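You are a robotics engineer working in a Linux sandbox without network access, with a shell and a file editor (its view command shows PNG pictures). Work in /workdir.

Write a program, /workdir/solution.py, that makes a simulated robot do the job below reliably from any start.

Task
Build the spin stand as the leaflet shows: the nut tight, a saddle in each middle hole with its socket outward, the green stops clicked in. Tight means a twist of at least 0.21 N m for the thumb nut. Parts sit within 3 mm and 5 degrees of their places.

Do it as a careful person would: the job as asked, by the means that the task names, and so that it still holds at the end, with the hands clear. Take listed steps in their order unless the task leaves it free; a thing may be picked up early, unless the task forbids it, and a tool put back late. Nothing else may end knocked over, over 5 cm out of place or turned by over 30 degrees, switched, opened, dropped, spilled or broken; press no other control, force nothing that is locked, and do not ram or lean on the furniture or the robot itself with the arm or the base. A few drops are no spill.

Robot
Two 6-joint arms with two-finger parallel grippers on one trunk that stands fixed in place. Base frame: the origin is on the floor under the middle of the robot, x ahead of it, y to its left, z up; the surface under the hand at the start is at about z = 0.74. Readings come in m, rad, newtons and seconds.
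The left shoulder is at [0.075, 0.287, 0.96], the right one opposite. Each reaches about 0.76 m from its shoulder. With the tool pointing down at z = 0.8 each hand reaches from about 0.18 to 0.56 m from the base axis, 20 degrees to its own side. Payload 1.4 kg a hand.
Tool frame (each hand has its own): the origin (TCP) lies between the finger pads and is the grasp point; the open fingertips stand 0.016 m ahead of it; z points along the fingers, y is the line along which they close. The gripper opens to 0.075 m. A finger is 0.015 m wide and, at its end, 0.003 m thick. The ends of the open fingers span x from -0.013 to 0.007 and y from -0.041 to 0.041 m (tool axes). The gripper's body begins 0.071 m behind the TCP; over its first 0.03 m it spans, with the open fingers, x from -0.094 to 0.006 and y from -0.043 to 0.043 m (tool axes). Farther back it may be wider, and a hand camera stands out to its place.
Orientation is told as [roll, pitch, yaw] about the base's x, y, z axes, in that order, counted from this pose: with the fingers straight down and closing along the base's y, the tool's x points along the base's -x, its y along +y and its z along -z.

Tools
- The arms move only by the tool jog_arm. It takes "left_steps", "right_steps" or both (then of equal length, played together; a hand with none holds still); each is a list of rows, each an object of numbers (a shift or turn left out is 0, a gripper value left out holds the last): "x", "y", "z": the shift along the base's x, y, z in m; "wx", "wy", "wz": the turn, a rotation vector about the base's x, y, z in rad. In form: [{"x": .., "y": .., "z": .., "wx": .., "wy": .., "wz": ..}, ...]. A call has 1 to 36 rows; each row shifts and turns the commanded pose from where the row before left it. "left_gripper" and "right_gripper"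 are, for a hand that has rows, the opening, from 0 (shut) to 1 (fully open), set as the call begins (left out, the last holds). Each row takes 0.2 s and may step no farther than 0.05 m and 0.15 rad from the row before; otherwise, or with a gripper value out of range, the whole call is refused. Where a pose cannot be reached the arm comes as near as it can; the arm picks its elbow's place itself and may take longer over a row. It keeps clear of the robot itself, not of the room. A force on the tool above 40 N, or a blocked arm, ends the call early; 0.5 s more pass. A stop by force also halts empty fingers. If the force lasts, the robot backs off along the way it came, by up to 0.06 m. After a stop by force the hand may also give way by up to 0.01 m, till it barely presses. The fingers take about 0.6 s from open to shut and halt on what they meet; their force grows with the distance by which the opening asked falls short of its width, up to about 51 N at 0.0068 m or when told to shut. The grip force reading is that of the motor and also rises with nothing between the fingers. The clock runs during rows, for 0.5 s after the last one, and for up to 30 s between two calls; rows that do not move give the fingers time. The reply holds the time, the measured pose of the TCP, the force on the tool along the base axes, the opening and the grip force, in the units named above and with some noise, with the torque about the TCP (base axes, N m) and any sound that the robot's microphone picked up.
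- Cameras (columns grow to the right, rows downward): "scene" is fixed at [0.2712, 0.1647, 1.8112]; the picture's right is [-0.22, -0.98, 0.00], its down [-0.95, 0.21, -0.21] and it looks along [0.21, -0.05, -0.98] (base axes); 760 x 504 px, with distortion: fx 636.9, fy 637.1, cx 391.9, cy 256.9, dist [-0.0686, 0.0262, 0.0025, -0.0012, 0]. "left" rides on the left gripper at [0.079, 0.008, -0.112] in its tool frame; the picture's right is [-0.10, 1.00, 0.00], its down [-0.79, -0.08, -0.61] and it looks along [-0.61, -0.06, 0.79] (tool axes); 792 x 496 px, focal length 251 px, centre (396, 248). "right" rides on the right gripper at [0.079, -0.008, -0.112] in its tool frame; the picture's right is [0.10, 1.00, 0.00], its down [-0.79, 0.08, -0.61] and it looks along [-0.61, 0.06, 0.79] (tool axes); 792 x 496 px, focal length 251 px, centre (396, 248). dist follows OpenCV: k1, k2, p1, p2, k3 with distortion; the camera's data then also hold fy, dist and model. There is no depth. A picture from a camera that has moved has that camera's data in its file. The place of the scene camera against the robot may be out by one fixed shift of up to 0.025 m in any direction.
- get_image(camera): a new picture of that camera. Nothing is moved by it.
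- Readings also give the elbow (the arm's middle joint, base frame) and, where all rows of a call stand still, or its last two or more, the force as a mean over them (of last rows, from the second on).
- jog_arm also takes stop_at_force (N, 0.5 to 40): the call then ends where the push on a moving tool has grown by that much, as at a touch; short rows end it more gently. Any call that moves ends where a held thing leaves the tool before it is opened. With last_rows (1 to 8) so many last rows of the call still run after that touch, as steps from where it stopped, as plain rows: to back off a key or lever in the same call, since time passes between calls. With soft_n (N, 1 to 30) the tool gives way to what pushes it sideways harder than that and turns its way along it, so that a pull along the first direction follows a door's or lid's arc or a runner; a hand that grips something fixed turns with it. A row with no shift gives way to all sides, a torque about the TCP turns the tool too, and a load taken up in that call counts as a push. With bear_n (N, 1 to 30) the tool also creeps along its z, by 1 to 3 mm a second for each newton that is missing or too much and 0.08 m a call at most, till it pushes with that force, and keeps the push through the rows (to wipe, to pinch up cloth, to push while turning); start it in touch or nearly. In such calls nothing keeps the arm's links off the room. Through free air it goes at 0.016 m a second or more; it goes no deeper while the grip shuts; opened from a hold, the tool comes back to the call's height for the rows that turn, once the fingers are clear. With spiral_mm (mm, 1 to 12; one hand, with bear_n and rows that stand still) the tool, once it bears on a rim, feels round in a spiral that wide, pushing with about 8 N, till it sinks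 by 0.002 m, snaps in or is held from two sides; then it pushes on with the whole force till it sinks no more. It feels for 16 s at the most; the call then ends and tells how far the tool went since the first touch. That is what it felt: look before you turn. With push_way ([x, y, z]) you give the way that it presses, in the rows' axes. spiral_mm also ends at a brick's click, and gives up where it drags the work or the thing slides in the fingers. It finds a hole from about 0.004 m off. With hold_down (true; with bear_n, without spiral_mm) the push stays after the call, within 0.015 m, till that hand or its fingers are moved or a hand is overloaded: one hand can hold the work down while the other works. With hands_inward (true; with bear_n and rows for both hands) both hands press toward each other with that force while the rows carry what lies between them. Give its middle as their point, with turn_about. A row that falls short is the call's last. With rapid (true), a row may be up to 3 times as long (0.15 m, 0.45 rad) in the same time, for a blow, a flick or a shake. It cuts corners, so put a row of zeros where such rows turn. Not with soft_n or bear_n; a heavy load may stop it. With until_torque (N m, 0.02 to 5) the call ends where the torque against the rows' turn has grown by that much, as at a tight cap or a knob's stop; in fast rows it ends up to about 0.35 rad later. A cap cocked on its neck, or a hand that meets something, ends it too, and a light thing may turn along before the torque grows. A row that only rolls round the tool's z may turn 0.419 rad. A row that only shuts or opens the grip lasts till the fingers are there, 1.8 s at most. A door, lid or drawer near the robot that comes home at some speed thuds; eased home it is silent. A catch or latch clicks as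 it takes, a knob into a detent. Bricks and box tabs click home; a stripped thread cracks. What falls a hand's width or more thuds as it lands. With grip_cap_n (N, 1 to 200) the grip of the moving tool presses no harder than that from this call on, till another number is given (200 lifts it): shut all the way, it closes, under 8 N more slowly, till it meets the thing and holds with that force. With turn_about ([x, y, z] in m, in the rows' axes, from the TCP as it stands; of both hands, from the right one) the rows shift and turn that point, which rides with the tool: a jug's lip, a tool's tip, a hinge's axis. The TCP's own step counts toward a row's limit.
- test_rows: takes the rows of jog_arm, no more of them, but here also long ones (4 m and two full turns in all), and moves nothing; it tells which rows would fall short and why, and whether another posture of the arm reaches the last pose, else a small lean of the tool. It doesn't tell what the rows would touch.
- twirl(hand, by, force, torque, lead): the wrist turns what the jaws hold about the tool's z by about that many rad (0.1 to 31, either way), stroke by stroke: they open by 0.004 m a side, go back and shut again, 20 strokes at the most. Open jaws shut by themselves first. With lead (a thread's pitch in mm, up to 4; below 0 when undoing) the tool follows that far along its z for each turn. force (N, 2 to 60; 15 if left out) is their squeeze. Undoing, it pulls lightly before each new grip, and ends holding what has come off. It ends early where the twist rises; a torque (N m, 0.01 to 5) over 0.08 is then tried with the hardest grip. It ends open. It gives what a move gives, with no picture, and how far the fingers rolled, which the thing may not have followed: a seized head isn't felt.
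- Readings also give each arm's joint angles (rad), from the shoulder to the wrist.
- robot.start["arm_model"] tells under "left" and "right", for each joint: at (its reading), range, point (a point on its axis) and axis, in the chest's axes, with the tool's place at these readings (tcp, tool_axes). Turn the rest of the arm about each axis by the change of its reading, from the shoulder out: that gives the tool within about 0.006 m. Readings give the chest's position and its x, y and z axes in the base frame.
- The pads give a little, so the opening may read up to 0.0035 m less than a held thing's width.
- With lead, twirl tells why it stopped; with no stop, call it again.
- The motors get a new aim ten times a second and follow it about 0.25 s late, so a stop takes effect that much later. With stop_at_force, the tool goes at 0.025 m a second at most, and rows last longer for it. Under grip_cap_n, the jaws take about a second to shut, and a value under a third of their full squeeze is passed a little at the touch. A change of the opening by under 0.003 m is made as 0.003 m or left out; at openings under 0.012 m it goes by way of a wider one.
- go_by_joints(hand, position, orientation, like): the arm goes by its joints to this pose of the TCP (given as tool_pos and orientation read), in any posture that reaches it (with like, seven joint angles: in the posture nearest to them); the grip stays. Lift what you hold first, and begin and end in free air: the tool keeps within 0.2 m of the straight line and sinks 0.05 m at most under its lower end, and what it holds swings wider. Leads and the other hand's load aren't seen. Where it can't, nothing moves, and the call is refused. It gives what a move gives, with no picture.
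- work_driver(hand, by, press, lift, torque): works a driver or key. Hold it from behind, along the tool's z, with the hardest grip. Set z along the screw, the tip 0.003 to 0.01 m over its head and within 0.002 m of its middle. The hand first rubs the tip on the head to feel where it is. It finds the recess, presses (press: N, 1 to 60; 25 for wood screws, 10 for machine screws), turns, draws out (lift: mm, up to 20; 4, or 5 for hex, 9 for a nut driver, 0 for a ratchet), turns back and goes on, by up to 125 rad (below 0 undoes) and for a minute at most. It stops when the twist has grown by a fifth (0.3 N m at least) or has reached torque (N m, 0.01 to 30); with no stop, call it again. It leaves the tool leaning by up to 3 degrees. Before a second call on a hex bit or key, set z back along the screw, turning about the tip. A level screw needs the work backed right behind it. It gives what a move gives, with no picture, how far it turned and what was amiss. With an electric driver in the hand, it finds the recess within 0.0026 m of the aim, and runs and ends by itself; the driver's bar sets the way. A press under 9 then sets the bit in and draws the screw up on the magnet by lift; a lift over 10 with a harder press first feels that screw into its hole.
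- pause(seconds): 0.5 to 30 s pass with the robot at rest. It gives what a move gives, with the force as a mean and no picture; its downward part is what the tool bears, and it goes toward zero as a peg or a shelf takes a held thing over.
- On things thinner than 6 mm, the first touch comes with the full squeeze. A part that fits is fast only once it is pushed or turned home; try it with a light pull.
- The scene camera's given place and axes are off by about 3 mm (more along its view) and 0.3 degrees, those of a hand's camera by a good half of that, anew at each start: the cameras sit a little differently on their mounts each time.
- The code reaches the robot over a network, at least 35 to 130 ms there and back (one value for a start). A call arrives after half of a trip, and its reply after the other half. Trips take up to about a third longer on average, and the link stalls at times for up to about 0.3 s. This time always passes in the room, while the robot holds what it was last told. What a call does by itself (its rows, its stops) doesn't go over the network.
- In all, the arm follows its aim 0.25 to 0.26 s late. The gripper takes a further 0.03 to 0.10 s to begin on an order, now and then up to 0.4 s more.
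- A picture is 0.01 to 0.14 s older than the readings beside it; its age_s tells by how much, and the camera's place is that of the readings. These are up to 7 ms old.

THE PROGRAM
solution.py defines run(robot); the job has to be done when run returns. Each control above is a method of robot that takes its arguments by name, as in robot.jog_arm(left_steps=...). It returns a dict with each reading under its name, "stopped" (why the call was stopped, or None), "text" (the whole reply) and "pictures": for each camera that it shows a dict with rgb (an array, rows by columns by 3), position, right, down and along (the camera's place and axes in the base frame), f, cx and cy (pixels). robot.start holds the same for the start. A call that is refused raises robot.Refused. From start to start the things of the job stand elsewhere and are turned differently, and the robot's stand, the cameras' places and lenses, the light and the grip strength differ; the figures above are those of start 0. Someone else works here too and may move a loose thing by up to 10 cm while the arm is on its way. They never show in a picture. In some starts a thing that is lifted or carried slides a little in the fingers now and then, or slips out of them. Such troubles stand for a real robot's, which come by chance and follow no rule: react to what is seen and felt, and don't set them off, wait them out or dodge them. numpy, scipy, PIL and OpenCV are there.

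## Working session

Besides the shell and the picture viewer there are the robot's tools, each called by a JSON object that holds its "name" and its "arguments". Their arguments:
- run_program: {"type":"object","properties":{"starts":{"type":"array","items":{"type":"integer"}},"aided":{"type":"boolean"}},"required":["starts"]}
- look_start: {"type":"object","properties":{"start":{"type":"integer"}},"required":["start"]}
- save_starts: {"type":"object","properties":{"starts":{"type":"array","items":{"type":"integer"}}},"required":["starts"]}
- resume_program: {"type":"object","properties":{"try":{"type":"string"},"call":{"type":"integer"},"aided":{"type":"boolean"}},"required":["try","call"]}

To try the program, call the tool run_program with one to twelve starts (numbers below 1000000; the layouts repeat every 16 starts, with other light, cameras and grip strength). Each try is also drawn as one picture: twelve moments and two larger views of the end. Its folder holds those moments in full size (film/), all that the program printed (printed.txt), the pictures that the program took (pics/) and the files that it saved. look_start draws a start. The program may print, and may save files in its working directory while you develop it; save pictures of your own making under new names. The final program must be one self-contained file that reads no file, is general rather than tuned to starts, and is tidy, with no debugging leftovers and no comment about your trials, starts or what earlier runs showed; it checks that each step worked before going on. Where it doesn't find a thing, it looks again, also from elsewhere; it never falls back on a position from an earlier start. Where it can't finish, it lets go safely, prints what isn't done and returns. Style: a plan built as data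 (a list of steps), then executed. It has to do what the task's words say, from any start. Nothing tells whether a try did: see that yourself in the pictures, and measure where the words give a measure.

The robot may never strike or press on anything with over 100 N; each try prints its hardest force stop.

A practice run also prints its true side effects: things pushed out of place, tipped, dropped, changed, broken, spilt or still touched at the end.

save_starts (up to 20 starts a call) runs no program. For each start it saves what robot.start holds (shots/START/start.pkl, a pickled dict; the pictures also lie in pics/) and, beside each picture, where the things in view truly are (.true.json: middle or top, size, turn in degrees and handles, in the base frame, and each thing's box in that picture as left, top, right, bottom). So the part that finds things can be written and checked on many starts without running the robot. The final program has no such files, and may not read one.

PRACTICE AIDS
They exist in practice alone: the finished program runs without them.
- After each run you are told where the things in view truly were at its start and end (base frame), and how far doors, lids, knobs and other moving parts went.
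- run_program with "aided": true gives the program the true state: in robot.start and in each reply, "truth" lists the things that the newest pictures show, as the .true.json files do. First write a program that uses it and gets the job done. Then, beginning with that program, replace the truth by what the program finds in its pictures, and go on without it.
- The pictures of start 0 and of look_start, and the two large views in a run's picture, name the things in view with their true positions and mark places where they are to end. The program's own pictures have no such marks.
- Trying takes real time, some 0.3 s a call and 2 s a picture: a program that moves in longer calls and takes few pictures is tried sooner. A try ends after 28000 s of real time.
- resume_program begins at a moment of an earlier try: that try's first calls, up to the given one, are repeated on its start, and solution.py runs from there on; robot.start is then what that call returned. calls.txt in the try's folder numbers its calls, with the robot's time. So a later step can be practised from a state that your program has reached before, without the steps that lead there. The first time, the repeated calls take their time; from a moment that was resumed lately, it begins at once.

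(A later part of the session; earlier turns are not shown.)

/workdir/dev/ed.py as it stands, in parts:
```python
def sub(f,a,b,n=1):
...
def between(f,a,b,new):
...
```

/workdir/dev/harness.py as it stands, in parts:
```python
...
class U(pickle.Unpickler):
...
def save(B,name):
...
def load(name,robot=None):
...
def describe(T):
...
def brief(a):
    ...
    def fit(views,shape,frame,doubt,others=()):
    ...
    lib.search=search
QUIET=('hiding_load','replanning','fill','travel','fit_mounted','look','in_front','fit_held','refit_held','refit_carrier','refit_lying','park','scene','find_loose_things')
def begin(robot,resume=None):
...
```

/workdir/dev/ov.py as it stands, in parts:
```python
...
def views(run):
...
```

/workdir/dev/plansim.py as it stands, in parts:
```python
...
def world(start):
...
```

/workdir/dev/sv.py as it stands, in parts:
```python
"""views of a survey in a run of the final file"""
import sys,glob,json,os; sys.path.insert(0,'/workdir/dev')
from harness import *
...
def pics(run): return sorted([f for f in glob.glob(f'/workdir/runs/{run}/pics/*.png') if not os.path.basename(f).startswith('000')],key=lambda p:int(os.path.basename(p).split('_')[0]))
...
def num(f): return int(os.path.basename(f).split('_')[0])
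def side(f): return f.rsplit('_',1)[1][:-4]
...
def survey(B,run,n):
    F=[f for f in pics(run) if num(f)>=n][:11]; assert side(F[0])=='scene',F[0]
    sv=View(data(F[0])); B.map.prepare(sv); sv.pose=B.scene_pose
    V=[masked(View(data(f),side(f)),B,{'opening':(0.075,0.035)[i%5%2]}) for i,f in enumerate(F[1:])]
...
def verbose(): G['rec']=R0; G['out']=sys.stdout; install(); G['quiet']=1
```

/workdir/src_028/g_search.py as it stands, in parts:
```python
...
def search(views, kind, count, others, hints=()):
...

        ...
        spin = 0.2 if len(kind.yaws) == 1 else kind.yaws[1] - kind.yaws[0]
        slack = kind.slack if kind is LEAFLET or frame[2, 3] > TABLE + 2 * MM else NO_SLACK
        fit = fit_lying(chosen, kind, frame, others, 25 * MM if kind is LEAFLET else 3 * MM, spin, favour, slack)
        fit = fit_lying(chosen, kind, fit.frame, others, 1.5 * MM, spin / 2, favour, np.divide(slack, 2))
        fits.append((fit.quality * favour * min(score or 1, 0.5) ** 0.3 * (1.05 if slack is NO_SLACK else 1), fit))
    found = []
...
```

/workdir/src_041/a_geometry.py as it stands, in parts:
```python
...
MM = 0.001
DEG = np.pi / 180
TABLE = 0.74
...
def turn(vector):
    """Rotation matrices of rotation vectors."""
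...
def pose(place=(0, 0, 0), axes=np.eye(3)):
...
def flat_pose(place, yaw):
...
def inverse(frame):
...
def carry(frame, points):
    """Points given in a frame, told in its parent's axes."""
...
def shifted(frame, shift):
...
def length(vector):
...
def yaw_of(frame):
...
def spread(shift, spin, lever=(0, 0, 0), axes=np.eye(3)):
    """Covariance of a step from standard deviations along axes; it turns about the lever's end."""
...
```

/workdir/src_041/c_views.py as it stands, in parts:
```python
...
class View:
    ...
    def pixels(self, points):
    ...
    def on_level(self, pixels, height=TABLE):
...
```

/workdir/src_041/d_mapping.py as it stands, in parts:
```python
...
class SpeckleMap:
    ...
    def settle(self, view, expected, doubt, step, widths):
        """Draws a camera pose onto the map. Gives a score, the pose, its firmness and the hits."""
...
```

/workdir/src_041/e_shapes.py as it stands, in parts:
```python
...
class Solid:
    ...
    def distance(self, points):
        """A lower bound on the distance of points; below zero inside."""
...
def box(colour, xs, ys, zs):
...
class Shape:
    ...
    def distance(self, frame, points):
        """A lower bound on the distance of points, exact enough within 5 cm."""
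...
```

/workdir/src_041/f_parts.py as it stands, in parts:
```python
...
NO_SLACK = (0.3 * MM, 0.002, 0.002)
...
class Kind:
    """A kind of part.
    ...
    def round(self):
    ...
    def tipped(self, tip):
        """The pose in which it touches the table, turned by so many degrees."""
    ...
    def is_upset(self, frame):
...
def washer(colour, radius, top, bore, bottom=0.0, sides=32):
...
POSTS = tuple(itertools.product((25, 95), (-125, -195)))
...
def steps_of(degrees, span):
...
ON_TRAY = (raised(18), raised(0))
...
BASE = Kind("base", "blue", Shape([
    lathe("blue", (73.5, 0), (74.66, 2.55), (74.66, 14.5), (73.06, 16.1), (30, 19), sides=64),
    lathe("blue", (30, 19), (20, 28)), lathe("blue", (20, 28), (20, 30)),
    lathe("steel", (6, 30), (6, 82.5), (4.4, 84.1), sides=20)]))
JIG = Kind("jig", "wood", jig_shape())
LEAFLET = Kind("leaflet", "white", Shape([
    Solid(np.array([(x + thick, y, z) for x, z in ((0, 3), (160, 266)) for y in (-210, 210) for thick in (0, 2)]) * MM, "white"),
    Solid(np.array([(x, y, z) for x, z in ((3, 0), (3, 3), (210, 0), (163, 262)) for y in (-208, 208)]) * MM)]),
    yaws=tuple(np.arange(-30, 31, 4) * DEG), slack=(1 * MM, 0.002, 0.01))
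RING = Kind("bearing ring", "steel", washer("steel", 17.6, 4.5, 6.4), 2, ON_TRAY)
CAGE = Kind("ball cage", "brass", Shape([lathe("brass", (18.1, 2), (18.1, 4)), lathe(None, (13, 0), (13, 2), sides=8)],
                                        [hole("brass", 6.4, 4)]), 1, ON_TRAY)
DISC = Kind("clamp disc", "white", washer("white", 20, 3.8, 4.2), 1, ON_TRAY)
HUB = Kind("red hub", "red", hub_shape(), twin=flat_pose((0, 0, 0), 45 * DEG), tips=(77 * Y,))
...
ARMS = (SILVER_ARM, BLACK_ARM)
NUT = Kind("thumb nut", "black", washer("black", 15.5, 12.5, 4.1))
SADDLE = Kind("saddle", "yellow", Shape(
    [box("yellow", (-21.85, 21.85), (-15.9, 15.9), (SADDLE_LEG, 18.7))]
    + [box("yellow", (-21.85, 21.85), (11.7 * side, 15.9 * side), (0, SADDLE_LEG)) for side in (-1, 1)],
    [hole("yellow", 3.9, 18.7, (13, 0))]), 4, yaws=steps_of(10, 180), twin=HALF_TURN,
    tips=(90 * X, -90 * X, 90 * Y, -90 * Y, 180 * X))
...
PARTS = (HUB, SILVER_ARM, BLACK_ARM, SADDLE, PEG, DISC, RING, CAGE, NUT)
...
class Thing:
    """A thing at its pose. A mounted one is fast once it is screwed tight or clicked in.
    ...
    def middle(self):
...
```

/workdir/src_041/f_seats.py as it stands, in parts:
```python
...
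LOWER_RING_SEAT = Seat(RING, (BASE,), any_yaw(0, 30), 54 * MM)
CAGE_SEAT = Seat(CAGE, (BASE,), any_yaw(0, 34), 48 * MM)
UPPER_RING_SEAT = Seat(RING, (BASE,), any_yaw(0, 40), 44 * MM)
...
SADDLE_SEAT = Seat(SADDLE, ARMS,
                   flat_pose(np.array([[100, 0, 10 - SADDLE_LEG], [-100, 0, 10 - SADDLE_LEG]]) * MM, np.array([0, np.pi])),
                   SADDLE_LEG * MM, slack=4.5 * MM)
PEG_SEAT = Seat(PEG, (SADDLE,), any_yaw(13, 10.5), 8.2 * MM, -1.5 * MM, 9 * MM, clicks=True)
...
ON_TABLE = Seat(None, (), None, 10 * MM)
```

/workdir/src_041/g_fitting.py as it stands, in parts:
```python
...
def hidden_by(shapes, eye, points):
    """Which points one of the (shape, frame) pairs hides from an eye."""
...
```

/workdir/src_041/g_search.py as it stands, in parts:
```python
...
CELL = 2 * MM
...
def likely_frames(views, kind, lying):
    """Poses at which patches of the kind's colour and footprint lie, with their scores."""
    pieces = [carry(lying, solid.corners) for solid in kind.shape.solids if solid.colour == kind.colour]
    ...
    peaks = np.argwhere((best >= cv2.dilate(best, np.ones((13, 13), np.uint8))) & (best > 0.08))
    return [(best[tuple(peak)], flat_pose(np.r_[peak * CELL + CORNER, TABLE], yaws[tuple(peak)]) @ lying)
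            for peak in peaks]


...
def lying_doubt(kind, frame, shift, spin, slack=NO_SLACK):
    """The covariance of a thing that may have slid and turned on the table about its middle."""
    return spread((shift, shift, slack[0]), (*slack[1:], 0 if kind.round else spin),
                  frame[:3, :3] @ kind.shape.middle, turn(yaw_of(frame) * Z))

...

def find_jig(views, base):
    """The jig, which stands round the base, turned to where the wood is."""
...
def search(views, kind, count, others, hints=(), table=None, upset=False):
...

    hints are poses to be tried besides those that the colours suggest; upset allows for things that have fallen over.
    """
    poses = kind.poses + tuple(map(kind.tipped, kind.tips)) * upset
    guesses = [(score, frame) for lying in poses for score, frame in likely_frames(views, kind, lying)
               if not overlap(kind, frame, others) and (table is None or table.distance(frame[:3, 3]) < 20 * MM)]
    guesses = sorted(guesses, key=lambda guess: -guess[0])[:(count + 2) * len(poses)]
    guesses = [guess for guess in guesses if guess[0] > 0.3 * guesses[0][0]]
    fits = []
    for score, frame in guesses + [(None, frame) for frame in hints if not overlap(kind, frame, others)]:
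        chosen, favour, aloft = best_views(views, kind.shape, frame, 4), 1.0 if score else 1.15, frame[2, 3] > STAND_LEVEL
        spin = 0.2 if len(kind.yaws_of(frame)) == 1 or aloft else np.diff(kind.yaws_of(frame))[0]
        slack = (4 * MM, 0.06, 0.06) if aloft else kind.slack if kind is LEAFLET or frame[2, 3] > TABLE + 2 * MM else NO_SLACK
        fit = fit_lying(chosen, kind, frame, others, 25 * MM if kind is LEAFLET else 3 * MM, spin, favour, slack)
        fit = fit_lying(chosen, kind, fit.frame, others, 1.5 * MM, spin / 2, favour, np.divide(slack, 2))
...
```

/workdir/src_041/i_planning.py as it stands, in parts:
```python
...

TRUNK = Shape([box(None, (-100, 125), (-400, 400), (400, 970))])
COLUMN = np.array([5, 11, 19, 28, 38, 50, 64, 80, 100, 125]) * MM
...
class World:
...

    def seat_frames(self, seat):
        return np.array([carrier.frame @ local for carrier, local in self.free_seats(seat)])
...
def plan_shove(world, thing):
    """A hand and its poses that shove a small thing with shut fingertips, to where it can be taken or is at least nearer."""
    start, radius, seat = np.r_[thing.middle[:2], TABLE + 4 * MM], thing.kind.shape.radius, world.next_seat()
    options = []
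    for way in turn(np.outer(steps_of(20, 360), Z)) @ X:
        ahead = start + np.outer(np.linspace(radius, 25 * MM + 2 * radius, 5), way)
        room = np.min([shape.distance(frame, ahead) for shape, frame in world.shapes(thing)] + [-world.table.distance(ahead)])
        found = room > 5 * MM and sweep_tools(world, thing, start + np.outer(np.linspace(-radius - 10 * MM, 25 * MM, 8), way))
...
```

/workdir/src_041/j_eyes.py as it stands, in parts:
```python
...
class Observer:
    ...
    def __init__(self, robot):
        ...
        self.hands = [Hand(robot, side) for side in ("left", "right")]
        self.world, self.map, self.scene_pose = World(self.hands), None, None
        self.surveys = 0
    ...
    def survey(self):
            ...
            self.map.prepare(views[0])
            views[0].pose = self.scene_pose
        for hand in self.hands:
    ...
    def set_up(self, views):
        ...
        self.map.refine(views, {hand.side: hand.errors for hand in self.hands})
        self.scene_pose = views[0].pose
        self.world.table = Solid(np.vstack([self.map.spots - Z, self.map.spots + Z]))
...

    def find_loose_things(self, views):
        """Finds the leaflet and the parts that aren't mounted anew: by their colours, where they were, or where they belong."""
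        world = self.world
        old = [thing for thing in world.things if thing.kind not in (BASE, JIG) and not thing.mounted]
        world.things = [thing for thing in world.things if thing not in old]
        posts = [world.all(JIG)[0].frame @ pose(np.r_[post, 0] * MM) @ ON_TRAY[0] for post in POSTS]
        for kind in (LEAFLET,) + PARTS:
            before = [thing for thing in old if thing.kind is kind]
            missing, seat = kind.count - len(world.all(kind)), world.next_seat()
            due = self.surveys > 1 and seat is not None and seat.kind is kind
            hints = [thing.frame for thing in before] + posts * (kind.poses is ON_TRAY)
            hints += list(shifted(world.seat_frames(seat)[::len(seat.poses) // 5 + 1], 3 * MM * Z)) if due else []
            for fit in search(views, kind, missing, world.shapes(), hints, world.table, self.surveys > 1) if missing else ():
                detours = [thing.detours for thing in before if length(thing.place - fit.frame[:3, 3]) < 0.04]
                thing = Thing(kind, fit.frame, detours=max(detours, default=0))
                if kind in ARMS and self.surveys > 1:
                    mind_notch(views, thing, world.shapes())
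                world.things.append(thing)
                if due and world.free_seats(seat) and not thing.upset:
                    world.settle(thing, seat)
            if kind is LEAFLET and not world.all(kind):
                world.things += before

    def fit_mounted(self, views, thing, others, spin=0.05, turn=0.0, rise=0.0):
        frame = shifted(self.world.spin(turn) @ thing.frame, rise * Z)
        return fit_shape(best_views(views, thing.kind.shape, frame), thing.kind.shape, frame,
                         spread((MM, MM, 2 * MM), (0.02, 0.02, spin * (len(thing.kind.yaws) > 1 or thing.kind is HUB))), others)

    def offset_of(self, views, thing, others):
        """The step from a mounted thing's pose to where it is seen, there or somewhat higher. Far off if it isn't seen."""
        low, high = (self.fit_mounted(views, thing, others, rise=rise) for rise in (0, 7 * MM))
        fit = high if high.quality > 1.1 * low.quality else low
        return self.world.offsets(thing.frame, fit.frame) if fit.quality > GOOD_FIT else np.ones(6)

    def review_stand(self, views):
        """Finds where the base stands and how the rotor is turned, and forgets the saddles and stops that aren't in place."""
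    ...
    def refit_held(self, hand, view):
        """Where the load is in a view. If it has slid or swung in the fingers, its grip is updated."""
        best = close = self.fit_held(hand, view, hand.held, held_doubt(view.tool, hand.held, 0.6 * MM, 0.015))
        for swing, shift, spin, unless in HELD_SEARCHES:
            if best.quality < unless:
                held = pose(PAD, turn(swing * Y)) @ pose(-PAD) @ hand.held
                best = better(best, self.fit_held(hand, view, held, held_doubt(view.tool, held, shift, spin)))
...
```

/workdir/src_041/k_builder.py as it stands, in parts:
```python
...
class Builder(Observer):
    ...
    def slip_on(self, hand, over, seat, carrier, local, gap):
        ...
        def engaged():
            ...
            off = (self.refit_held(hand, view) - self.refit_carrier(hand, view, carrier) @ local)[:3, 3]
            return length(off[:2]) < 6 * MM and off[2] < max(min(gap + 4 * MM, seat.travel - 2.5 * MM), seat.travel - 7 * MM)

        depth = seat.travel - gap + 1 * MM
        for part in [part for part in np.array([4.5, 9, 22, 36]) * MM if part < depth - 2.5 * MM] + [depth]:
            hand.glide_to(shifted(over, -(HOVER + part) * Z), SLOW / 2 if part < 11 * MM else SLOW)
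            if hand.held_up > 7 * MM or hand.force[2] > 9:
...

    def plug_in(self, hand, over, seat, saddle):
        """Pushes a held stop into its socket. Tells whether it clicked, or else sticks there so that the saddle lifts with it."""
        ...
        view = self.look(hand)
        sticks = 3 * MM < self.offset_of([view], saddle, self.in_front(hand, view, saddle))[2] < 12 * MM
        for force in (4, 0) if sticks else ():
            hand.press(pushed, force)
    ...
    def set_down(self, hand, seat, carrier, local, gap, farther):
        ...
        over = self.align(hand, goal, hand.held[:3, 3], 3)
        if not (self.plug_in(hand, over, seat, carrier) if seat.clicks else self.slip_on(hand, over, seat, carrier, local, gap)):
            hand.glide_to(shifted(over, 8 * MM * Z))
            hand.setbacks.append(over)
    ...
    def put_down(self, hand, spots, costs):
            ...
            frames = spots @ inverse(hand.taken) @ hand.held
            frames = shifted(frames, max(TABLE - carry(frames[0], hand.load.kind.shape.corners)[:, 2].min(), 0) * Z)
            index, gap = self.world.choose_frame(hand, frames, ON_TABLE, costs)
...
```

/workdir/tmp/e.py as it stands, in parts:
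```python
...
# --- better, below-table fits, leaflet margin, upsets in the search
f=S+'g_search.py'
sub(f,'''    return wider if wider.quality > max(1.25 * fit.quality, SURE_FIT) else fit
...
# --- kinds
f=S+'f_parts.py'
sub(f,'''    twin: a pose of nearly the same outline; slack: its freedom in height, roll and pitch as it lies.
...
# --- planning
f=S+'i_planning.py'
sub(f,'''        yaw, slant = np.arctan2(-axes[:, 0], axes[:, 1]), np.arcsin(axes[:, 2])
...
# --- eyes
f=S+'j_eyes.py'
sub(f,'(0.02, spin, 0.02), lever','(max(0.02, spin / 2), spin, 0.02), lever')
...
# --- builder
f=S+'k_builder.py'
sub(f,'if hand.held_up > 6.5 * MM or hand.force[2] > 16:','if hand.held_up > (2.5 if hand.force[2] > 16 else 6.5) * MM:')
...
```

```bash
cd /workdir; cat > tmp/e1.py <<'E'
import sys; sys.path.insert(0,'/workdir/dev')
from ed import *
sub('i_planning.py','box(None, (-100, 125), (-400, 400), (400, 970))','box(None, (-100, 160), (-400, 400), (400, 970))')
# washers on edge
sub('f_parts.py','''RING = Kind("bearing ring", "steel", washer("steel", 17.6, 4.5, 6.4), 2, ON_TRAY)''','''RING = Kind("bearing ring", "steel", washer("steel", 17.6, 4.5, 6.4), 2, ON_TRAY, tips=(90 * X,))''')
sub('f_parts.py','''DISC = Kind("clamp disc", "white", washer("white", 20, 3.8, 4.2), 1, ON_TRAY)''','''DISC = Kind("clamp disc", "white", washer("white", 20, 3.8, 4.2), 1, ON_TRAY, tips=(90 * X,))''')
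sub('f_parts.py','''washer("black", 15.5, 12.5, 4.1))''','''washer("black", 15.5, 12.5, 4.1), tips=(90 * X,))''')
sub('g_search.py','''    return spread((shift, shift, slack[0]), (*slack[1:], 0 if kind.round else spin),
''','''    return spread((shift, shift, slack[0]), (*slack[1:], 0 if kind.round and not kind.is_upset(frame) else spin),
''')
sub('g_search.py','''def find_jig(views, base):''','''def rested(kind, frame, others):
    """A pose on the table, raised onto the jig's tray or rack if that lies under the thing's middle."""
    column = np.r_[carry(frame, kind.shape.middle)[:2], TABLE] + np.outer(np.arange(0.5, 12) * MM, Z)
    return shifted(frame, MM * Z * sum((shape.distance(where, column) < 0).sum() for shape, where in others if shape is JIG.shape))


def find_jig(views, base):''')
sub('g_search.py','''    hints are poses to be tried besides those that the colours suggest; upset allows for things that have fallen over.
    """
    poses = kind.poses + tuple(map(kind.tipped, kind.tips)) * upset
    guesses = [(score, frame) for lying in poses for score, frame in likely_frames(views, kind, lying)
               if not overlap(kind, frame, others) and (table is None or table.distance(frame[:3, 3]) < 20 * MM)]
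''','''    hints are poses to be tried besides those that the colours suggest; upset allows for things that have been dropped.
    """
    poses = kind.poses + tuple(map(kind.tipped, kind.tips)) * upset
    guesses = [guess for lying in poses for guess in likely_frames(views, kind, lying)]
    if upset and kind not in (LEAFLET, *ARMS):
        guesses = [(score, rested(kind, frame, others) if height_of(kind, frame) < MM else frame) for score, frame in guesses]
    guesses = [(score, frame) for score, frame in guesses
               if not overlap(kind, frame, others) and (table is None or table.distance(frame[:3, 3]) < 20 * MM)]
''')
sub('g_search.py','''        slack = (4 * MM, 0.06, 0.06) if aloft else kind.slack if kind is LEAFLET or frame[2, 3] > TABLE + 2 * MM else NO_SLACK
''','''        slack = kind.slack if kind is LEAFLET or frame[2, 3] > TABLE + 2 * MM else NO_SLACK
        if aloft:
            slack = (4 * MM, 0.06, 0.06) if frame[2, 2] > 0.99 else (3 * MM, 0.2, 0.2)
''')
sub('g_search.py','''def rested(kind''','''def height_of(kind, frame):
    """How far a thing's lowest point is above the table."""
    return carry(frame, kind.shape.corners)[:, 2].min() - TABLE


def rested(kind''')
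sub('j_eyes.py','''            hints += list(shifted(world.seat_frames(seat)[::len(seat.poses) // 5 + 1], 3 * MM * Z)) if due else []
''','''            if due:
                frames = world.seat_frames(seat)[::len(seat.poses) // 5 + 1]
                cocked = shifted(frames, (seat.travel - 3 * MM) * Z) @ pose(axes=turn(0.4 * X))
                hints += list(shifted(frames, 3 * MM * Z)) + list(cocked) * kind.round
''')
sub('j_eyes.py','''        """Where the load is in a view. If it has slid or swung in the fingers, its grip is updated."""
''','''        """Where the load is in a view. If it has slid or swung in the fingers, its grip is updated.

        A round one that has swung past the line of sight looks much as before, so after a setback all swings are tried.
        """
''')
sub('j_eyes.py','''            if best.quality < unless:''','''            if best.quality < unless or (swing and hand.setbacks and hand.load.kind.round):''')
sub('k_builder.py','''            return length(off[:2]) < 6 * MM and off[2] < max(min(gap + 4 * MM, seat.travel - 2.5 * MM), seat.travel - 7 * MM)

        depth = seat.travel - gap + 1 * MM
        for part in [part for part in np.array([4.5, 9, 22, 36]) * MM if''','''            return length(off[:2]) < 6 * MM and off[2] < max(min(gap + 4 * MM, seat.travel - 2.5 * MM), well_on)

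        depth, well_on = seat.travel - gap + 1 * MM, min(seat.travel - 7 * MM, 0.7 * seat.travel)
        for part in [part for part in np.array([4.5, 9, 14, 22, 36]) * MM if''')
sub('k_builder.py','''SLOW / 2 if part < 11 * MM else SLOW)''','''SLOW / 2 if part < 15 * MM else SLOW)''')
sub('k_builder.py','''    def plug_in(self, hand, over, seat, saddle):''','''    def plug_in(self, hand, over, seat, saddle, local):''')
sub('k_builder.py','''        sticks = 3 * MM < self.offset_of([view], saddle, self.in_front(hand, view, saddle))[2] < 12 * MM
''','''        self.refit_carrier(hand, view, self.world.carrier_of(saddle, SADDLE_SEAT))
        sticks = (3 * MM < self.offset_of([view], saddle, self.in_front(hand, view, saddle))[2] < 12 * MM
                  and length((self.refit_held(hand, view) - saddle.frame @ local)[:2, 3]) < 3.5 * MM)
''')
sub('k_builder.py','''        if not (self.plug_in(hand, over, seat, carrier) if seat.clicks else self.slip_on(hand, over, seat, carrier, local, gap)):
''','''        place = hand, over, seat, carrier, local
        if not (self.plug_in(*place) if seat.clicks else self.slip_on(*place, gap)):
''')
sub('k_builder.py','''        world = self.world
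        saddle = min(world.all(SADDLE, True), key=lambda saddle: length(saddle.place - stop.place))
''','''        world, saddle = self.world, self.world.carrier_of(stop, PEG_SEAT)
''')
sub('i_planning.py','''    def seat_frames(self, seat):''','''    def carrier_of(self, thing, seat):
        return min((other for other in self.rotor if other.kind in seat.carriers),
                   key=lambda other: other.kind.shape.distance(other.frame, thing.middle[None])[0])

    def seat_frames(self, seat):''')
sub('i_planning.py','''    start, radius, seat = np.r_[thing.middle[:2], TABLE + 4 * MM], thing.kind.shape.radius, world.next_seat()
    options = []
    for way in turn(np.outer(steps_of(20, 360), Z)) @ X:
        ahead = start + np.outer(np.linspace(radius, 25 * MM + 2 * radius, 5), way)
''','''    start = np.r_[thing.middle[:2], TABLE + max(height_of(thing.kind, thing.frame), 0) + 4.5 * MM]
    radius, seat, options = thing.kind.shape.radius, world.next_seat(), []
    for way in turn(np.outer(steps_of(20, 360), Z)) @ X:
        ahead = start + MM * Z + np.outer(np.linspace(radius, 25 * MM + 2 * radius, 5), way)
''')
sub('k_builder.py','''max(TABLE - carry(frames[0], hand.load.kind.shape.corners)[:, 2].min(), 0) * Z)''','''max(-height_of(hand.load.kind, frames[0]), 0) * Z)''')
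E
python3 tmp/e1.py && python3 build.py && cat > tmp/t6.py <<'E'
import sys; sys.path.insert(0,'/workdir/dev')
from sv import *
import time
run='041_start109'; verbose()
for n in (160,214):
    B=load(f'/workdir/runs/{run}r/state_survey0.pkl'); W=B.world; B.surveys=2
    if n==214: pass
    V=survey(B,run,n); print(n,len(V)); t=time.time()
    B.review_stand(V); B.find_loose_things(V); print('time',time.time()-t)
    for th in W.all(RING): print(brief(th),th.frame[:3,2],th.mounted)
    for th in W.all(RING,False):
        t=time.time(); fr=W.seat_frames(LOWER_RING_SEAT); m=W.plan(th,fr,LOWER_RING_SEAT); print(' direct',brief(m)); m=W.plan_aside(th,LOWER_RING_SEAT,fr); print(' aside',brief(m),time.time()-t)
    print(brief(W.next_move(LOWER_RING_SEAT)))
    save(B,f'/workdir/tmp/s109_{n}.pkl')
E
python3 tmp/t6.py 2>&1 | cut -c1-220
```

```text
160 11
   0 review_stand .
   0  search base 1 base@[464 164   0] q0.60
   0  search base 1 base@[464 164   0] q0.60
   0 search leaflet 1 leaflet@[740 215  -1] q0.64
   0 search red hub 1 red hub@[318 231   0] q0.72
   0 search silver arm 1 silver arm@[688 272   0] q0.77
   0 search black arm 1 black arm@[634  -6  13] q0.85
   0 search saddle 4 saddle@[533 530   0] q0.88 saddle@[357 443   0] q0.82 saddle@[416 362   0] q0.81 saddle@[510 420   0] q0.83
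   0 search green stop 4 green stop@[689  22   8] q0.77 green stop@[360  38   8] q0.77 green stop@[ 402 -162    8] q0.69 green stop@[319 -79   8] q0.75
   0 search clamp disc 1 clamp disc@[559 -33  18] q0.79
   0 search bearing ring 2 bearing ring@[488 -33  18] q0.65
   0 search ball cage 1 ball cage@[560  38  18] q0.60
   0 search thumb nut 1 thumb nut@[299  76   0] q0.79
time 33.89480018615723
bearing ring@[488 -33  18] [ 0.0000 -0.0001  1.0000] False
 direct [left bearing ring@[488 -33  18] [486.1121 -30.7921  31.9255] y-40 l24 r0 open50 turn0 c1.3]
 aside [right bearing ring@[488 -33  18] [486.0755 -29.9459  31.6965] y130 l-16 r-0 open50 turn0 c1.1] 0.7874801158905029
[left bearing ring@[488 -33  18] [486.1121 -30.7921  31.9255] y-40 l24 r0 open50 turn0 c1.3]
214 10
   0 review_stand .
   0  search base 1 base@[464 164   0] q0.54
   0  search base 1 base@[464 164   0] q0.54
   0 search leaflet 1 leaflet@[739 217   0] q0.62
   0 search red hub 1 red hub@[318 231   0] q0.71
   0 search silver arm 1 silver arm@[688 273   0] q0.55
   0 search black arm 1 black arm@[634  -7  13] q0.50
   0 search saddle 4 saddle@[533 529   0] q0.85 saddle@[357 442   0] q0.81 saddle@[416 362   0] q0.79 saddle@[510 420   0] q0.83
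   0 search green stop 4 green stop@[ 402 -162    8] q0.81 green stop@[360  39   8] q0.72 green stop@[319 -79   8] q0.74 green stop@[689  22   8] q0.46
   0 search clamp disc 1 clamp disc@[559 -33  19] q0.42
   0 search bearing ring 2 bearing ring@[464 164  79] q0.60
   0 search ball cage 1 ball cage@[560  38  18] q0.46
   0 search thumb nut 1 thumb nut@[299  76   0] q0.74
time 31.779569149017334
bearing ring@[464 164  79] [0.4885 0.0428 0.8715] False
 direct [left bearing ring@[464 164  79] [467.6283 165.4162  92.7499] y-5 l-0 r-5 open50 turn0 c1.6]
 aside [left bearing ring@[464 164  79] [467.6283 165.4162  92.7499] y-5 l-0 r-5 open50 turn0 c2.0] 0.5284497737884521
[left bearing ring@[464 164  79] [467.6283 165.4162  92.7499] y-5 l-0 r-5 open50 turn0 c1.6]
```

```bash
cd /workdir; cat > tmp/t7.py <<'E'
import sys; sys.path.insert(0,'/workdir/dev')
from sv import *
import time
run='041_start109'
B=load(f'/workdir/tmp/s109_160.pkl'); W=B.world
sc=[num(f) for f in pics(run) if side(f)=='scene']; print(sc)
ims=[]
for n in sc[1:6]:
    V=survey(B,run,n); others=W.shapes(); ly=RING.tipped(90*X)
    g=sorted(likely_frames(V,RING,ly),key=lambda g:-g[0]); g=[x for x in g if not overlap(RING,x[1],others) and W.table.distance(x[1][:3,3])<0.02]
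    print(n,len(g),[(round(float(s),2),(carry(f,RING.shape.middle)[:2]*1e3).round().astype(int).tolist(),round(yaw_of(f)/DEG)) for s,f in g[:6]])
    g0=sorted(likely_frames(V,RING,np.eye(4)),key=lambda g:-g[0]); g0=[x for x in g0 if not overlap(RING,x[1],others) and W.table.distance(x[1][:3,3])<0.02]
    print('   flat',[(round(float(s),2),(carry(f,RING.shape.middle)[:2]*1e3).round().astype(int).tolist()) for s,f in g0[:6]])
    P=np.array([0.423,0.026,TABLE]); best=[]
    for yaw in steps_of(15,180):
        f=flat_pose(P,yaw)@ly; ch=best_views(V,RING.shape,f,4); fit=fit_lying(ch,RING,f,others,3*MM,0.26); fit=fit_lying(ch,RING,fit.frame,others,1.5*MM,0.13)
        best.append((round(fit.quality,2),round(yaw_of(fit.frame)/DEG),(carry(fit.frame,RING.shape.middle)*1e3).round().astype(int).tolist()))
    print('   ',sorted(best)[::-1][:4])
    if n==sc[1] or n==sc[2]:
      for v in [V[0]]+best_views(V,RING.shape,f,4):
        p=v.pixels(P+0.017*Z); ims.append(cv2.resize(cv2.getRectSubPix(v.rgb,(100,100),tuple(map(float,p))),(300,300),interpolation=cv2.INTER_CUBIC)[...,::-1])
cv2.imwrite('/workdir/tmp/o.png',np.vstack([np.hstack(ims[i:i+5]) for i in range(0,len(ims),5)]))
E
python3 tmp/t7.py 2>&1 | cut -c1-260
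```

```text
[4, 160, 214, 240, 264, 292, 316, 339, 372, 395]
160 194 [(0.65, [242, -294], 75), (0.43, [258, -370], 90), (0.42, [258, -350], 90), (0.4, [676, 146], 90), (0.39, [258, -328], 75), (0.36, [798, 590], 120)]
   flat [(0.44, [380, -168]), (0.4, [446, 10]), (0.38, [416, -42]), (0.38, [398, 56]), (0.37, [314, -50]), (0.37, [458, 58])]
    [(np.float64(0.5), -118, [423, 29, 757]), (np.float64(0.49), -111, [423, 29, 757]), (np.float64(0.49), -115, [423, 29, 757]), (np.float64(0.48), -108, [423, 29, 757])]
214 179 [(0.4, [402, -398], 45), (0.39, [678, 138], 90), (0.39, [672, 398], 90), (0.38, [610, -450], 0), (0.38, [266, -356], 90), (0.37, [314, 288], 135)]
   flat [(0.43, [384, -166]), (0.42, [234, -6]), (0.39, [416, -42]), (0.38, [284, 260]), (0.37, [396, 56]), (0.36, [458, 60])]
    [(np.float64(0.5), 62, [423, 29, 757]), (np.float64(0.49), 67, [423, 29, 757]), (np.float64(0.48), 61, [423, 29, 757]), (np.float64(0.47), 65, [423, 29, 757])]
240 169 [(0.41, [252, -344], 90), (0.4, [254, -364], 75), (0.39, [254, -322], 75), (0.39, [800, 588], 120), (0.37, [648, 494], 120), (0.36, [312, -400], 0)]
   flat [(0.42, [380, -168]), (0.37, [314, -50]), (0.37, [416, -40]), (0.37, [458, 58]), (0.34, [448, 8]), (0.33, [418, -416])]
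    [(np.float64(0.41), 53, [423, 29, 757]), (np.float64(0.4), 57, [423, 29, 757]), (np.float64(0.4), 56, [423, 29, 757]), (np.float64(0.4), 53, [423, 29, 757])]
264 173 [(0.42, [490, -442], 0), (0.41, [242, -154], 90), (0.4, [680, 148], 90), (0.38, [322, -410], 0), (0.37, [294, 546], 30), (0.34, [372, 568], 0)]
   flat [(0.43, [382, -168]), (0.39, [458, 60]), (0.38, [416, -42]), (0.38, [446, 12]), (0.37, [314, -50]), (0.36, [370, -422])]
    [(np.float64(0.49), -108, [423, 29, 757]), (np.float64(0.49), -114, [423, 29, 757]), (np.float64(0.48), 66, [423, 29, 757]), (np.float64(0.47), 60, [423, 29, 757])]
292 188 [(0.4, [680, 140], 90), (0.4, [264, -364], 90), (0.39, [322, -402], 0), (0.38, [672, 400], 90), (0.37, [244, -84], 105), (0.37, [800, 588], 120)]
   flat [(0.45, [382, -166]), (0.4, [458, 58]), (0.38, [416, -42]), (0.37, [448, 10]), (0.37, [368, -422]), (0.36, [314, -50])]
    [(np.float64(0.41), -115, [423, 29, 757]), (np.float64(0.41), -126, [423, 29, 757]), (np.float64(0.41), -127, [423, 29, 757]), (np.float64(0.41), -143, [423, 29, 757])]
```

View /workdir/tmp/o.png

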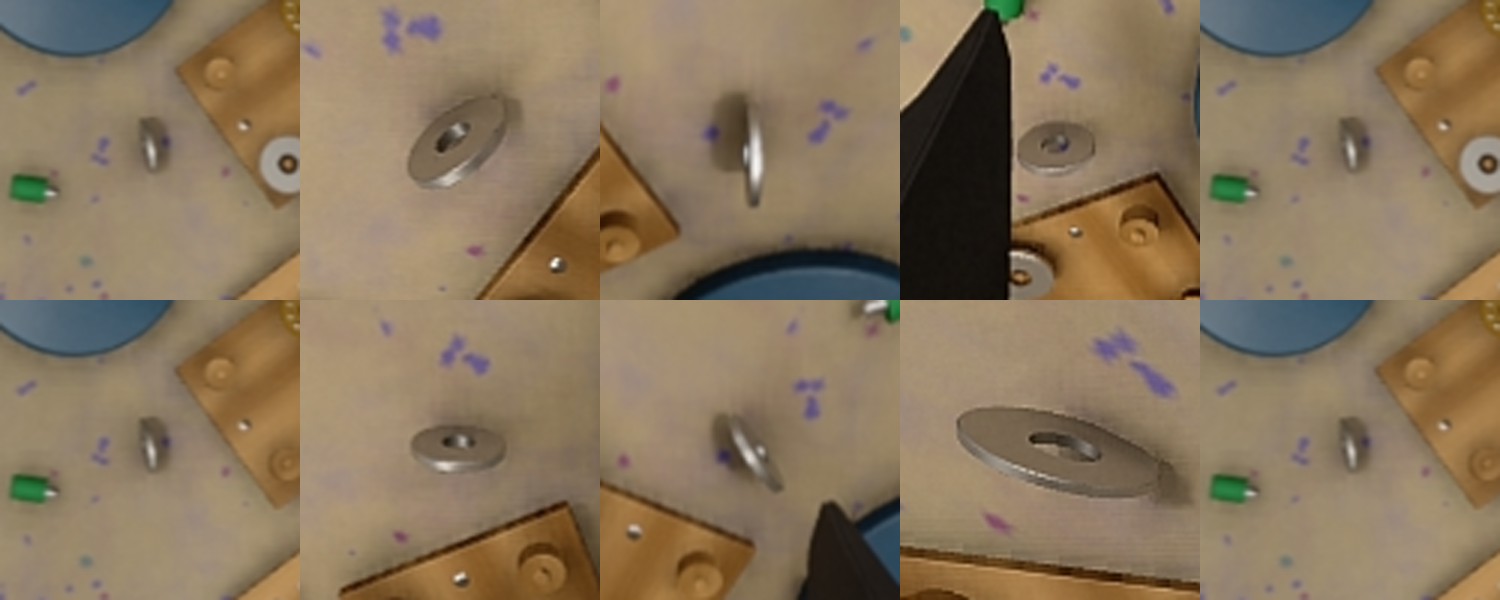

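```bash
cd /workdir; sed -n 1,100p src/c_views.py
```

```text
# ---------------------------------------------------------------- pictures

class View:
    """A picture with its camera. pose starts as the told one and is put right later."""

    def __init__(self, picture, side=None):
        self.rgb, self.side = picture["rgb"], side
        self.focal = np.array([picture["f"], picture.get("fy", picture["f"])])
        self.centre = np.array([picture["cx"], picture["cy"]]) - 0.5
        self.lens = picture.get("dist")
        axes = np.array([picture["right"], picture["down"], picture["along"]]).T
        self.told = self.pose = pose(picture["position"], Rotation.from_matrix(axes).as_matrix())
        self.size = np.array(self.rgb.shape[1::-1])
        self.hidden = np.zeros(self.rgb.shape[:2], np.uint8)

    @property
    def place(self):
        return self.pose[:3, 3]

    def unmasked(self):
        view = copy.copy(self)
        view.hidden = np.zeros_like(self.hidden)
        return view

    def distort(self, slopes):
        if self.lens is None:
            return slopes
        k1, k2, p1, p2, k3 = self.lens
        x, y = slopes[..., 0], slopes[..., 1]
        r = x * x + y * y
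        grow = 1 + r * (k1 + r * (k2 + r * k3))
        return np.stack([x * grow + 2 * p1 * x * y + p2 * (r + 2 * x * x),
                         y * grow + p1 * (r + 2 * y * y) + 2 * p2 * x * y], -1)

    def pixels(self, points):
        local = (np.asarray(points) - self.place) @ self.pose[:3, :3]
        slopes = local[..., :2] / np.maximum(local[..., 2:], 1e-3)
        return self.distort(slopes) * self.focal + self.centre

    def slopes(self, pixels):
        slopes = seen = (np.asarray(pixels) - self.centre) / self.focal
        for _ in range(0 if self.lens is None else 5):
            slopes = slopes + seen - self.distort(slopes)
        return slopes

    def on_level(self, pixels, height=TABLE):
        return meet_level(self.pose, self.slopes(pixels), height)[0]

    def shows(self, pixels, border=2):
        """Whether pixels lie in the picture and aren't behind the camera's own gripper."""
        inside = ((pixels >= border) & (pixels < self.size - 1 - border)).all(-1)
        spot = np.clip(pixels + 0.5, 0, self.size - 1).astype(int)
        return inside & (self.hidden[spot[..., 1], spot[..., 0]] == 0)

    def tones(self, blur):
        """Logarithms of red over green, of blue over green, and of green."""
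        logs = cv2.log(cv2.GaussianBlur(self.rgb.astype(np.float32), (0, 0), blur) + 6)
        return logs[..., 0] - logs[..., 1], logs[..., 2] - logs[..., 1], logs[..., 1].copy()


def meet_level(camera, slopes, height=TABLE):
    """Where a camera's rays meet a level plane, and at which depth."""
    axes = camera[..., None, :3, :] if camera.ndim > 2 else camera[:3]
    rays = axes[..., 0] * slopes[..., :1] + axes[..., 1] * slopes[..., 1:] + axes[..., 2]
    depth = (height - axes[..., 2, 3]) / np.minimum(rays[..., 2], -1e-3)
    return axes[..., 3] + rays * depth[..., None], depth


def projection(camera, points):
    """Slopes of points, their derivatives by the points, and their depths."""
    local = (points - camera[:3, 3]) @ camera[:3, :3]
    depth = np.maximum(local[:, 2], 1e-3)
    slopes = local[:, :2] / depth[:, None]
    by_point = (camera[:3, :2].T - slopes[..., None] * camera[:3, 2]) / depth[:, None, None]
    return slopes, by_point, local[:, 2]


def by_step(by_point, levers):
    """Derivatives by a step of the frame that carries the points at these levers."""
    return np.concatenate([by_point, -by_point @ cross_matrix(levers)], -1)


def over_table(points):
    return (points[..., 0] > 0.19) & (points[..., 0] < 0.9) & (np.abs(points[..., 1]) < 0.78)


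def masked_blur(values, weights, width):
    return cv2.GaussianBlur(values * weights, (0, 0), width) / (cv2.GaussianBlur(weights, (0, 0), width) + 1e-6)


def find_speckles(view):
    """The table's blue, violet and green speckles: pixels and their uncertainty.

    Also notes the table's tone in the view, against which colours are judged.
    """
    tones = view.tones(1.0 if view.side else 0.8)
    coarse = [tone[2::4, 2::4] for tone in tones]
    grid = np.stack(np.meshgrid(np.arange(2, view.size[0], 4), np.arange(2, view.size[1], 4)), -1)
    likely = over_table(view.on_level(grid)) & (coarse[0] > 0) & (coarse[1] < -0.1) & (coarse[2] > 3.6)
    if likely.sum() < 200:
```

```bash
cd /workdir; cat > tmp/e2.py <<'E'
import sys; sys.path.insert(0,'/workdir/dev')
from ed import *
between('g_search.py','''    poses = kind.poses + tuple(map(kind.tipped, kind.tips)) * upset
''','''    fits = []
''','''    guesses = []
    for lying in kind.poses + tuple(map(kind.tipped, kind.tips)) * upset:
        may_rest = upset and kind not in ARMS and height_of(kind, shifted(lying, TABLE * Z)) < MM
        likely = ((score, rested(kind, frame, others) if may_rest else frame) for score, frame in likely_frames(views, kind, lying))
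        guesses += itertools.islice(((score, frame) for score, frame in likely if not overlap(kind, frame, others)
                                     and (table is None or table.distance(frame[:3, 3]) < 20 * MM)), count + 2)
    guesses = [guess for guess in guesses if guess[0] > 0.3 * max(score for score, _ in guesses)]
''')
sub('g_search.py','''footprint lie, with their scores."""''','''footprint lie, with their scores, the best first."""''')
sub('g_search.py','''    return [(best[tuple(peak)], flat_pose(np.r_[peak * CELL + CORNER, TABLE], yaws[tuple(peak)]) @ lying)
            for peak in peaks]
''','''    return [(best[tuple(peak)], flat_pose(np.r_[peak * CELL + CORNER, TABLE], yaws[tuple(peak)]) @ lying)
            for peak in peaks[np.argsort(-best[tuple(peaks.T)])]]
''')
sub('g_search.py','''def find_jig(views, base):''','''def stray_frames(before, after, kind, others, table):
    """Poses of a round thing, flat or on its edge, where two scene views differ and no known thing is in sight."""
    change = np.log((after.rgb + 20.0) / (before.rgb + 20.0))
    change = cv2.GaussianBlur(length(change - np.median(change, (0, 1))), (0, 0), 3)
    peaks = np.argwhere((change >= cv2.dilate(change, np.ones((21, 21), np.uint8))) & (change > 2 * np.median(change)))
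    spots = after.on_level(peaks[np.argsort(-change[tuple(peaks.T)]), ::-1], TABLE + 10 * MM)
    spots = shifted(pose(spots[(table.distance(spots) < 20 * MM) & ~hidden_by(others, after.place, spots)][:30]), -10 * MM * Z)
    turns = [np.eye(4)] + [flat_pose((0, 0, 0), yaw) @ kind.tipped(tip) for tip in kind.tips for yaw in steps_of(30, 180)]
    return [rested(kind, spot @ lying, others) for spot in spots for lying in turns]


def find_jig(views, base):''')
sub('j_eyes.py','self.world, self.map, self.scene_pose = World(self.hands), None, None','self.world, self.map, self.first_scene = World(self.hands), None, None')
sub('j_eyes.py','views[0].pose = self.scene_pose','views[0].pose = self.first_scene.pose')
sub('j_eyes.py','self.scene_pose = views[0].pose','self.first_scene = views[0]')
between('j_eyes.py','''    def find_loose_things(self, views):''','''    def fit_mounted(''','''    def find_loose_things(self, views):
        """Finds the leaflet and the parts that aren't mounted anew."""
        world = self.world
        old = [thing for thing in world.things if thing.kind not in (BASE, JIG) and not thing.mounted]
        world.things = [thing for thing in world.things if thing not in old]
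        for kind in (LEAFLET,) + PARTS:
            before, seat = [thing for thing in old if thing.kind is kind], world.next_seat()
            due = self.surveys > 1 and seat is not None and seat.kind is kind
            for fit in self.seek(views, kind, [thing.frame for thing in before], seat if due else None):
                detours = [thing.detours for thing in before if length(thing.place - fit.frame[:3, 3]) < 0.04]
                thing = Thing(kind, fit.frame, detours=max(detours, default=0))
                if kind in ARMS and self.surveys > 1:
                    mind_notch(views, thing, world.shapes())
                world.things.append(thing)
                if due and world.free_seats(seat) and not thing.upset:
                    world.settle(thing, seat)
            if kind is LEAFLET and not world.all(kind):
                world.things += before

    def seek(self, views, kind, hints, seat):
        """Fits of a kind's missing things: by their colour, where they were, on their posts, or at the seat that is due."""
        world, others = self.world, self.world.shapes()
        missing = kind.count - len(world.all(kind))
        if kind.poses is ON_TRAY:
            hints += [world.all(JIG)[0].frame @ pose(np.r_[post, 0] * MM) @ ON_TRAY[0] for post in POSTS]
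        if seat:
            frames = world.seat_frames(seat)[::len(seat.poses) // 5 + 1]
            cocked = shifted(frames, (seat.travel - 3 * MM) * Z) @ pose(axes=turn(0.4 * X))
            hints += list(shifted(frames, 3 * MM * Z)) + list(cocked) * kind.round
        fits = search(views, kind, missing, others, hints, world.table, self.surveys > 1) if missing else []
        if seat and kind.round and not fits:
            fits = search(views, kind, 1, others, stray_frames(self.first_scene, views[0], kind, others, world.table), world.table)
        return fits

''')
E
python3 tmp/e2.py && python3 build.py && sed -i 's/sv.pose=B.scene_pose/sv.pose=B.scene_pose\n    if not hasattr(B,"first_scene"): B.first_scene=View(data(pics(run)[0])); B.first_scene.pose=B.scene_pose/' dev/sv.py && sed -i "s/'scene','find_loose_things')/'scene','find_loose_things','seek')/" dev/harness.py && cat > tmp/t6.py <<'E'
import sys; sys.path.insert(0,'/workdir/dev')
from sv import *
import time
run='041_start109'; verbose()
for n in map(int,sys.argv[1:]):
    B=load(f'/workdir/tmp/s109_214.pkl'); W=B.world; B.surveys=2
    W.all(RING)[0].mounted=True; W.all(RING)[0].frame=W.seat_frames(LOWER_RING_SEAT)[0] if W.free_seats(LOWER_RING_SEAT) else None
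    c=W.all(CAGE)[0]; c.frame=W.seat_frames(CAGE_SEAT)[0]; c.mounted=True
    V=survey(B,run,n); print(n,len(V)); t=time.time()
    fr=stray_frames(B.first_scene,V[0],RING,W.shapes(),W.table); print(len(fr),[(f[:2,3]*1e3).round().astype(int).tolist() for f in fr[::7]])
    fits=B.seek(V,RING,[],UPPER_RING_SEAT); print('time',time.time()-t)
    for f in fits:
        th=Thing(RING,f.frame); W.things.append(th); print(brief(th),f.quality)
        t=time.time(); m=W.next_move(UPPER_RING_SEAT); print(brief(m),time.time()-t)
        if m.spots:
            h=m.hand; h.load,h.held,h.width=th,m.held,m.width; i,gap=W.choose_frame(h,m.spots[0],ON_TABLE,m.spots[1]); print(describe(m.spots[0][i]@inverse(m.held)),gap)
E
(python3 tmp/t6.py 240 2>&1 | cut -c1-520 > tmp/a.txt &) ; python3 tmp/t6.py 264 2>&1 | cut -c1-520; sleep 3; cat tmp/a.txt
```

```text
264 9
154 [[579, 243], [573, 90], [432, 31], [267, 360], [410, 562], [411, 725], [449, 620], [268, -241], [242, -59], [307, 517], [340, 303], [368, 415], [601, -447], [549, -448], [748, -446], [639, -446], [707, -448], [323, -281], [250, -172], [567, 18], [253, 192], [542, 512]]
   0 search bearing ring 1 bearing ring@[464 164  80] q0.70
time 1.8563244342803955
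bearing ring@[464 164  80] 0.6994609815586191
[left bearing ring@[464 164  80] [467.2180 165.0767  93.2138] y-5 l0 r-5 open50 turn0 c1.6] 0.042072296142578125
240 11
154 [[579, 243], [573, 90], [432, 31], [270, 361], [413, 563], [410, 723], [460, 665], [266, -240], [305, 519], [243, -64], [340, 300], [241, 31], [262, 309], [734, -447], [664, -445], [254, 194], [591, -446], [250, -172], [368, 415], [326, -283], [312, 91], [285, 13]]
   0 search bearing ring 1 bearing ring@[464 164  79] q0.70
time 2.086684465408325
bearing ring@[464 164  79] 0.7048989735410565
[left bearing ring@[464 164  79] [467.5090 164.8828  92.8063] y-1 l-0 r-3 open50 turn0 c1.6] 0.04521942138671875
```

```bash
cd /workdir; sed -i 's/fits=B.seek(V,RING,\[\],UPPER_RING_SEAT)/fits=lib.search(V,RING,1,W.shapes(),fr,W.table)/' tmp/t6.py; (python3 tmp/t6.py 240 160 2>&1 | cut -c1-120 > tmp/a.txt &) ; python3 tmp/t6.py 264 292 2>&1 | cut -c1-120; sleep 5; cat tmp/a.txt
```

```text
264 9
154 [[579, 243], [573, 90], [432, 31], [267, 360], [410, 562], [411, 725], [449, 620], [268, -241], [242, -59], [307, 51
   0 search bearing ring 1 bearing ring@[421  30  18]U[0 1 0] q0.49
time 9.539306879043579
bearing ring@[421  30  18]U[0 1 0] 0.48993552077498514
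[none] 2.045985698699951
292 11
140 [[579, 243], [573, 90], [431, 29], [267, 360], [410, 562], [405, 720], [448, 618], [268, -241], [339, 302], [306, 51
   0 search bearing ring 1 bearing ring@[421  30  17]U[0 1 0] q0.41
time 9.588290214538574
bearing ring@[421  30  17]U[0 1 0] 0.40994503078476047
[none] 2.098939895629883
240 11
154 [[579, 243], [573, 90], [432, 31], [270, 361], [413, 563], [410, 723], [460, 665], [266, -240], [305, 519], [243, -6
   0 search bearing ring 1
time 9.647831678390503
160 11
154 [[287, 689], [579, 243], [573, 90], [432, 31], [268, 358], [410, 723], [276, 578], [452, 603], [473, 680], [405, 554
   0 search bearing ring 1 bearing ring@[488 -33  18] q0.64
time 9.855381727218628
bearing ring@[488 -33  18] 0.6433952965290783
[left bearing ring@[488 -33  18] [486.1795 -30.7044  31.7428] y-40 l24 r-0 open50 turn0 c1.3] 0.12303972244262695
```

```bash
cd /workdir; cat > tmp/t8.py <<'E'
import sys; sys.path.insert(0,'/workdir/dev')
from sv import *
import time
B=load(f'/workdir/tmp/s109_214.pkl'); W=B.world
W.all(RING)[0].mounted=True; W.all(RING)[0].frame=W.seat_frames(LOWER_RING_SEAT)[0]
c=W.all(CAGE)[0]; c.frame=W.seat_frames(CAGE_SEAT)[0]; c.mounted=True
for h in B.hands: h.setbacks=[]
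for kind in (RING,NUT,DISC):
  for P,yaw in (((0.423,0.029),-115),((0.35,0.33),20),((0.40,-0.25),80)):
    th=Thing(kind,flat_pose((*P,TABLE),yaw*DEG)@kind.tipped(90*X)); W.things.append(th)
    g=Grips(th,PINCHES[kind],True)
    seat=UPPER_RING_SEAT; t=time.time()
    m=W.plan_aside(th,seat,W.seat_frames(seat)); print(kind.name,len(g.tools),len(m.spots[0]),brief(m),round(time.time()-t,1))
    if m.hand:
        h=m.hand; h.load,h.held,h.width=th,m.held,m.width; i,gap=W.choose_frame(h,m.spots[0],ON_TABLE,m.spots[1]); print('   ',describe(m.spots[0][i]@inverse(m.held)),gap); h.load=None
    else:
        try: h,T=plan_shove(W,th); print('   shove',describe(T[0]),describe(T[-1]))
        except Trouble as e: print(e)
    W.things.remove(th)
E
python3 tmp/t8.py 2>&1 | cut -c1-160
```

```text
bearing ring 2352 559 [right bearing ring@[425  28  18]U[0 1 0] [415.1688  32.6517  24.6999] y-25 l48 r0 open50 turn0 c1.4] 2.3
    [ 450.0000 -306.3198   13.0020] y-90 l-37 r0 0.002
bearing ring 2352 559 [none] 1.5
   shove [380.5932 325.0637  19.8000] y-60 l0 r0 [327.8500 325.0637  19.8000] y-60 l0 r0
bearing ring 2352 559 [right bearing ring@[ 398 -250   18]U[0 1 0] [ 408.0087 -251.4122   25.1265] y-10 l-32 r0 open50 turn0 c7.5] 1.7
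    [ 504.1204 -296.6054   12.5327] y-30 l53 r-0 0.004
thumb nut 2352 574 [right thumb nut@[429  26  15]U[0 1 0] [415.1786  32.6472  23.0284] y-25 l44 r0 open45 turn0 c1.2] 1.7
    [ 365.8436 -243.3738   16.8303] y-30 l-41 r0 0.004
thumb nut 2352 574 [none] 1.7
   shove [377.9517 334.1999  19.8000] y-60 l0 r0 [329.3577 316.5132  19.8000] y-60 l0 r0
thumb nut 2352 574 [right thumb nut@[ 394 -249   15]U[0 1 0] [ 408.5011 -251.4990   23.0265] y-10 l-32 r0 open45 turn0 c6.9] 1.9
    [ 510.0000 -216.7455   16.8325] y90 l53 r-0 0.0
clamp disc 2352 516 [right clamp disc@[425  28  20]U[0 1 0] [415.1235  32.6729  27.0999] y-25 l48 r0 open54 turn0 c1.4] 2.2
    [ 420.0000 -306.3154   12.9124] y-90 l-37 r0 0.002
clamp disc 2352 516 [right clamp disc@[349 332  20]U[0 1 0] [350.3074 320.9850  28.6368] y86 l52 r0 open62 turn0 c5.1] 2.1
    [ 360.0000 -277.8047   13.5242] y-90 l-33 r-0 0.0015
clamp disc 2352 516 [right clamp disc@[ 398 -250   20]U[0 1 0] [ 408.0580 -251.4208   27.5265] y-10 l-32 r0 open54 turn0 c7.5] 1.8
    [ 510.0000 -216.7848   12.4430] y90 l53 r-0 0.004
```

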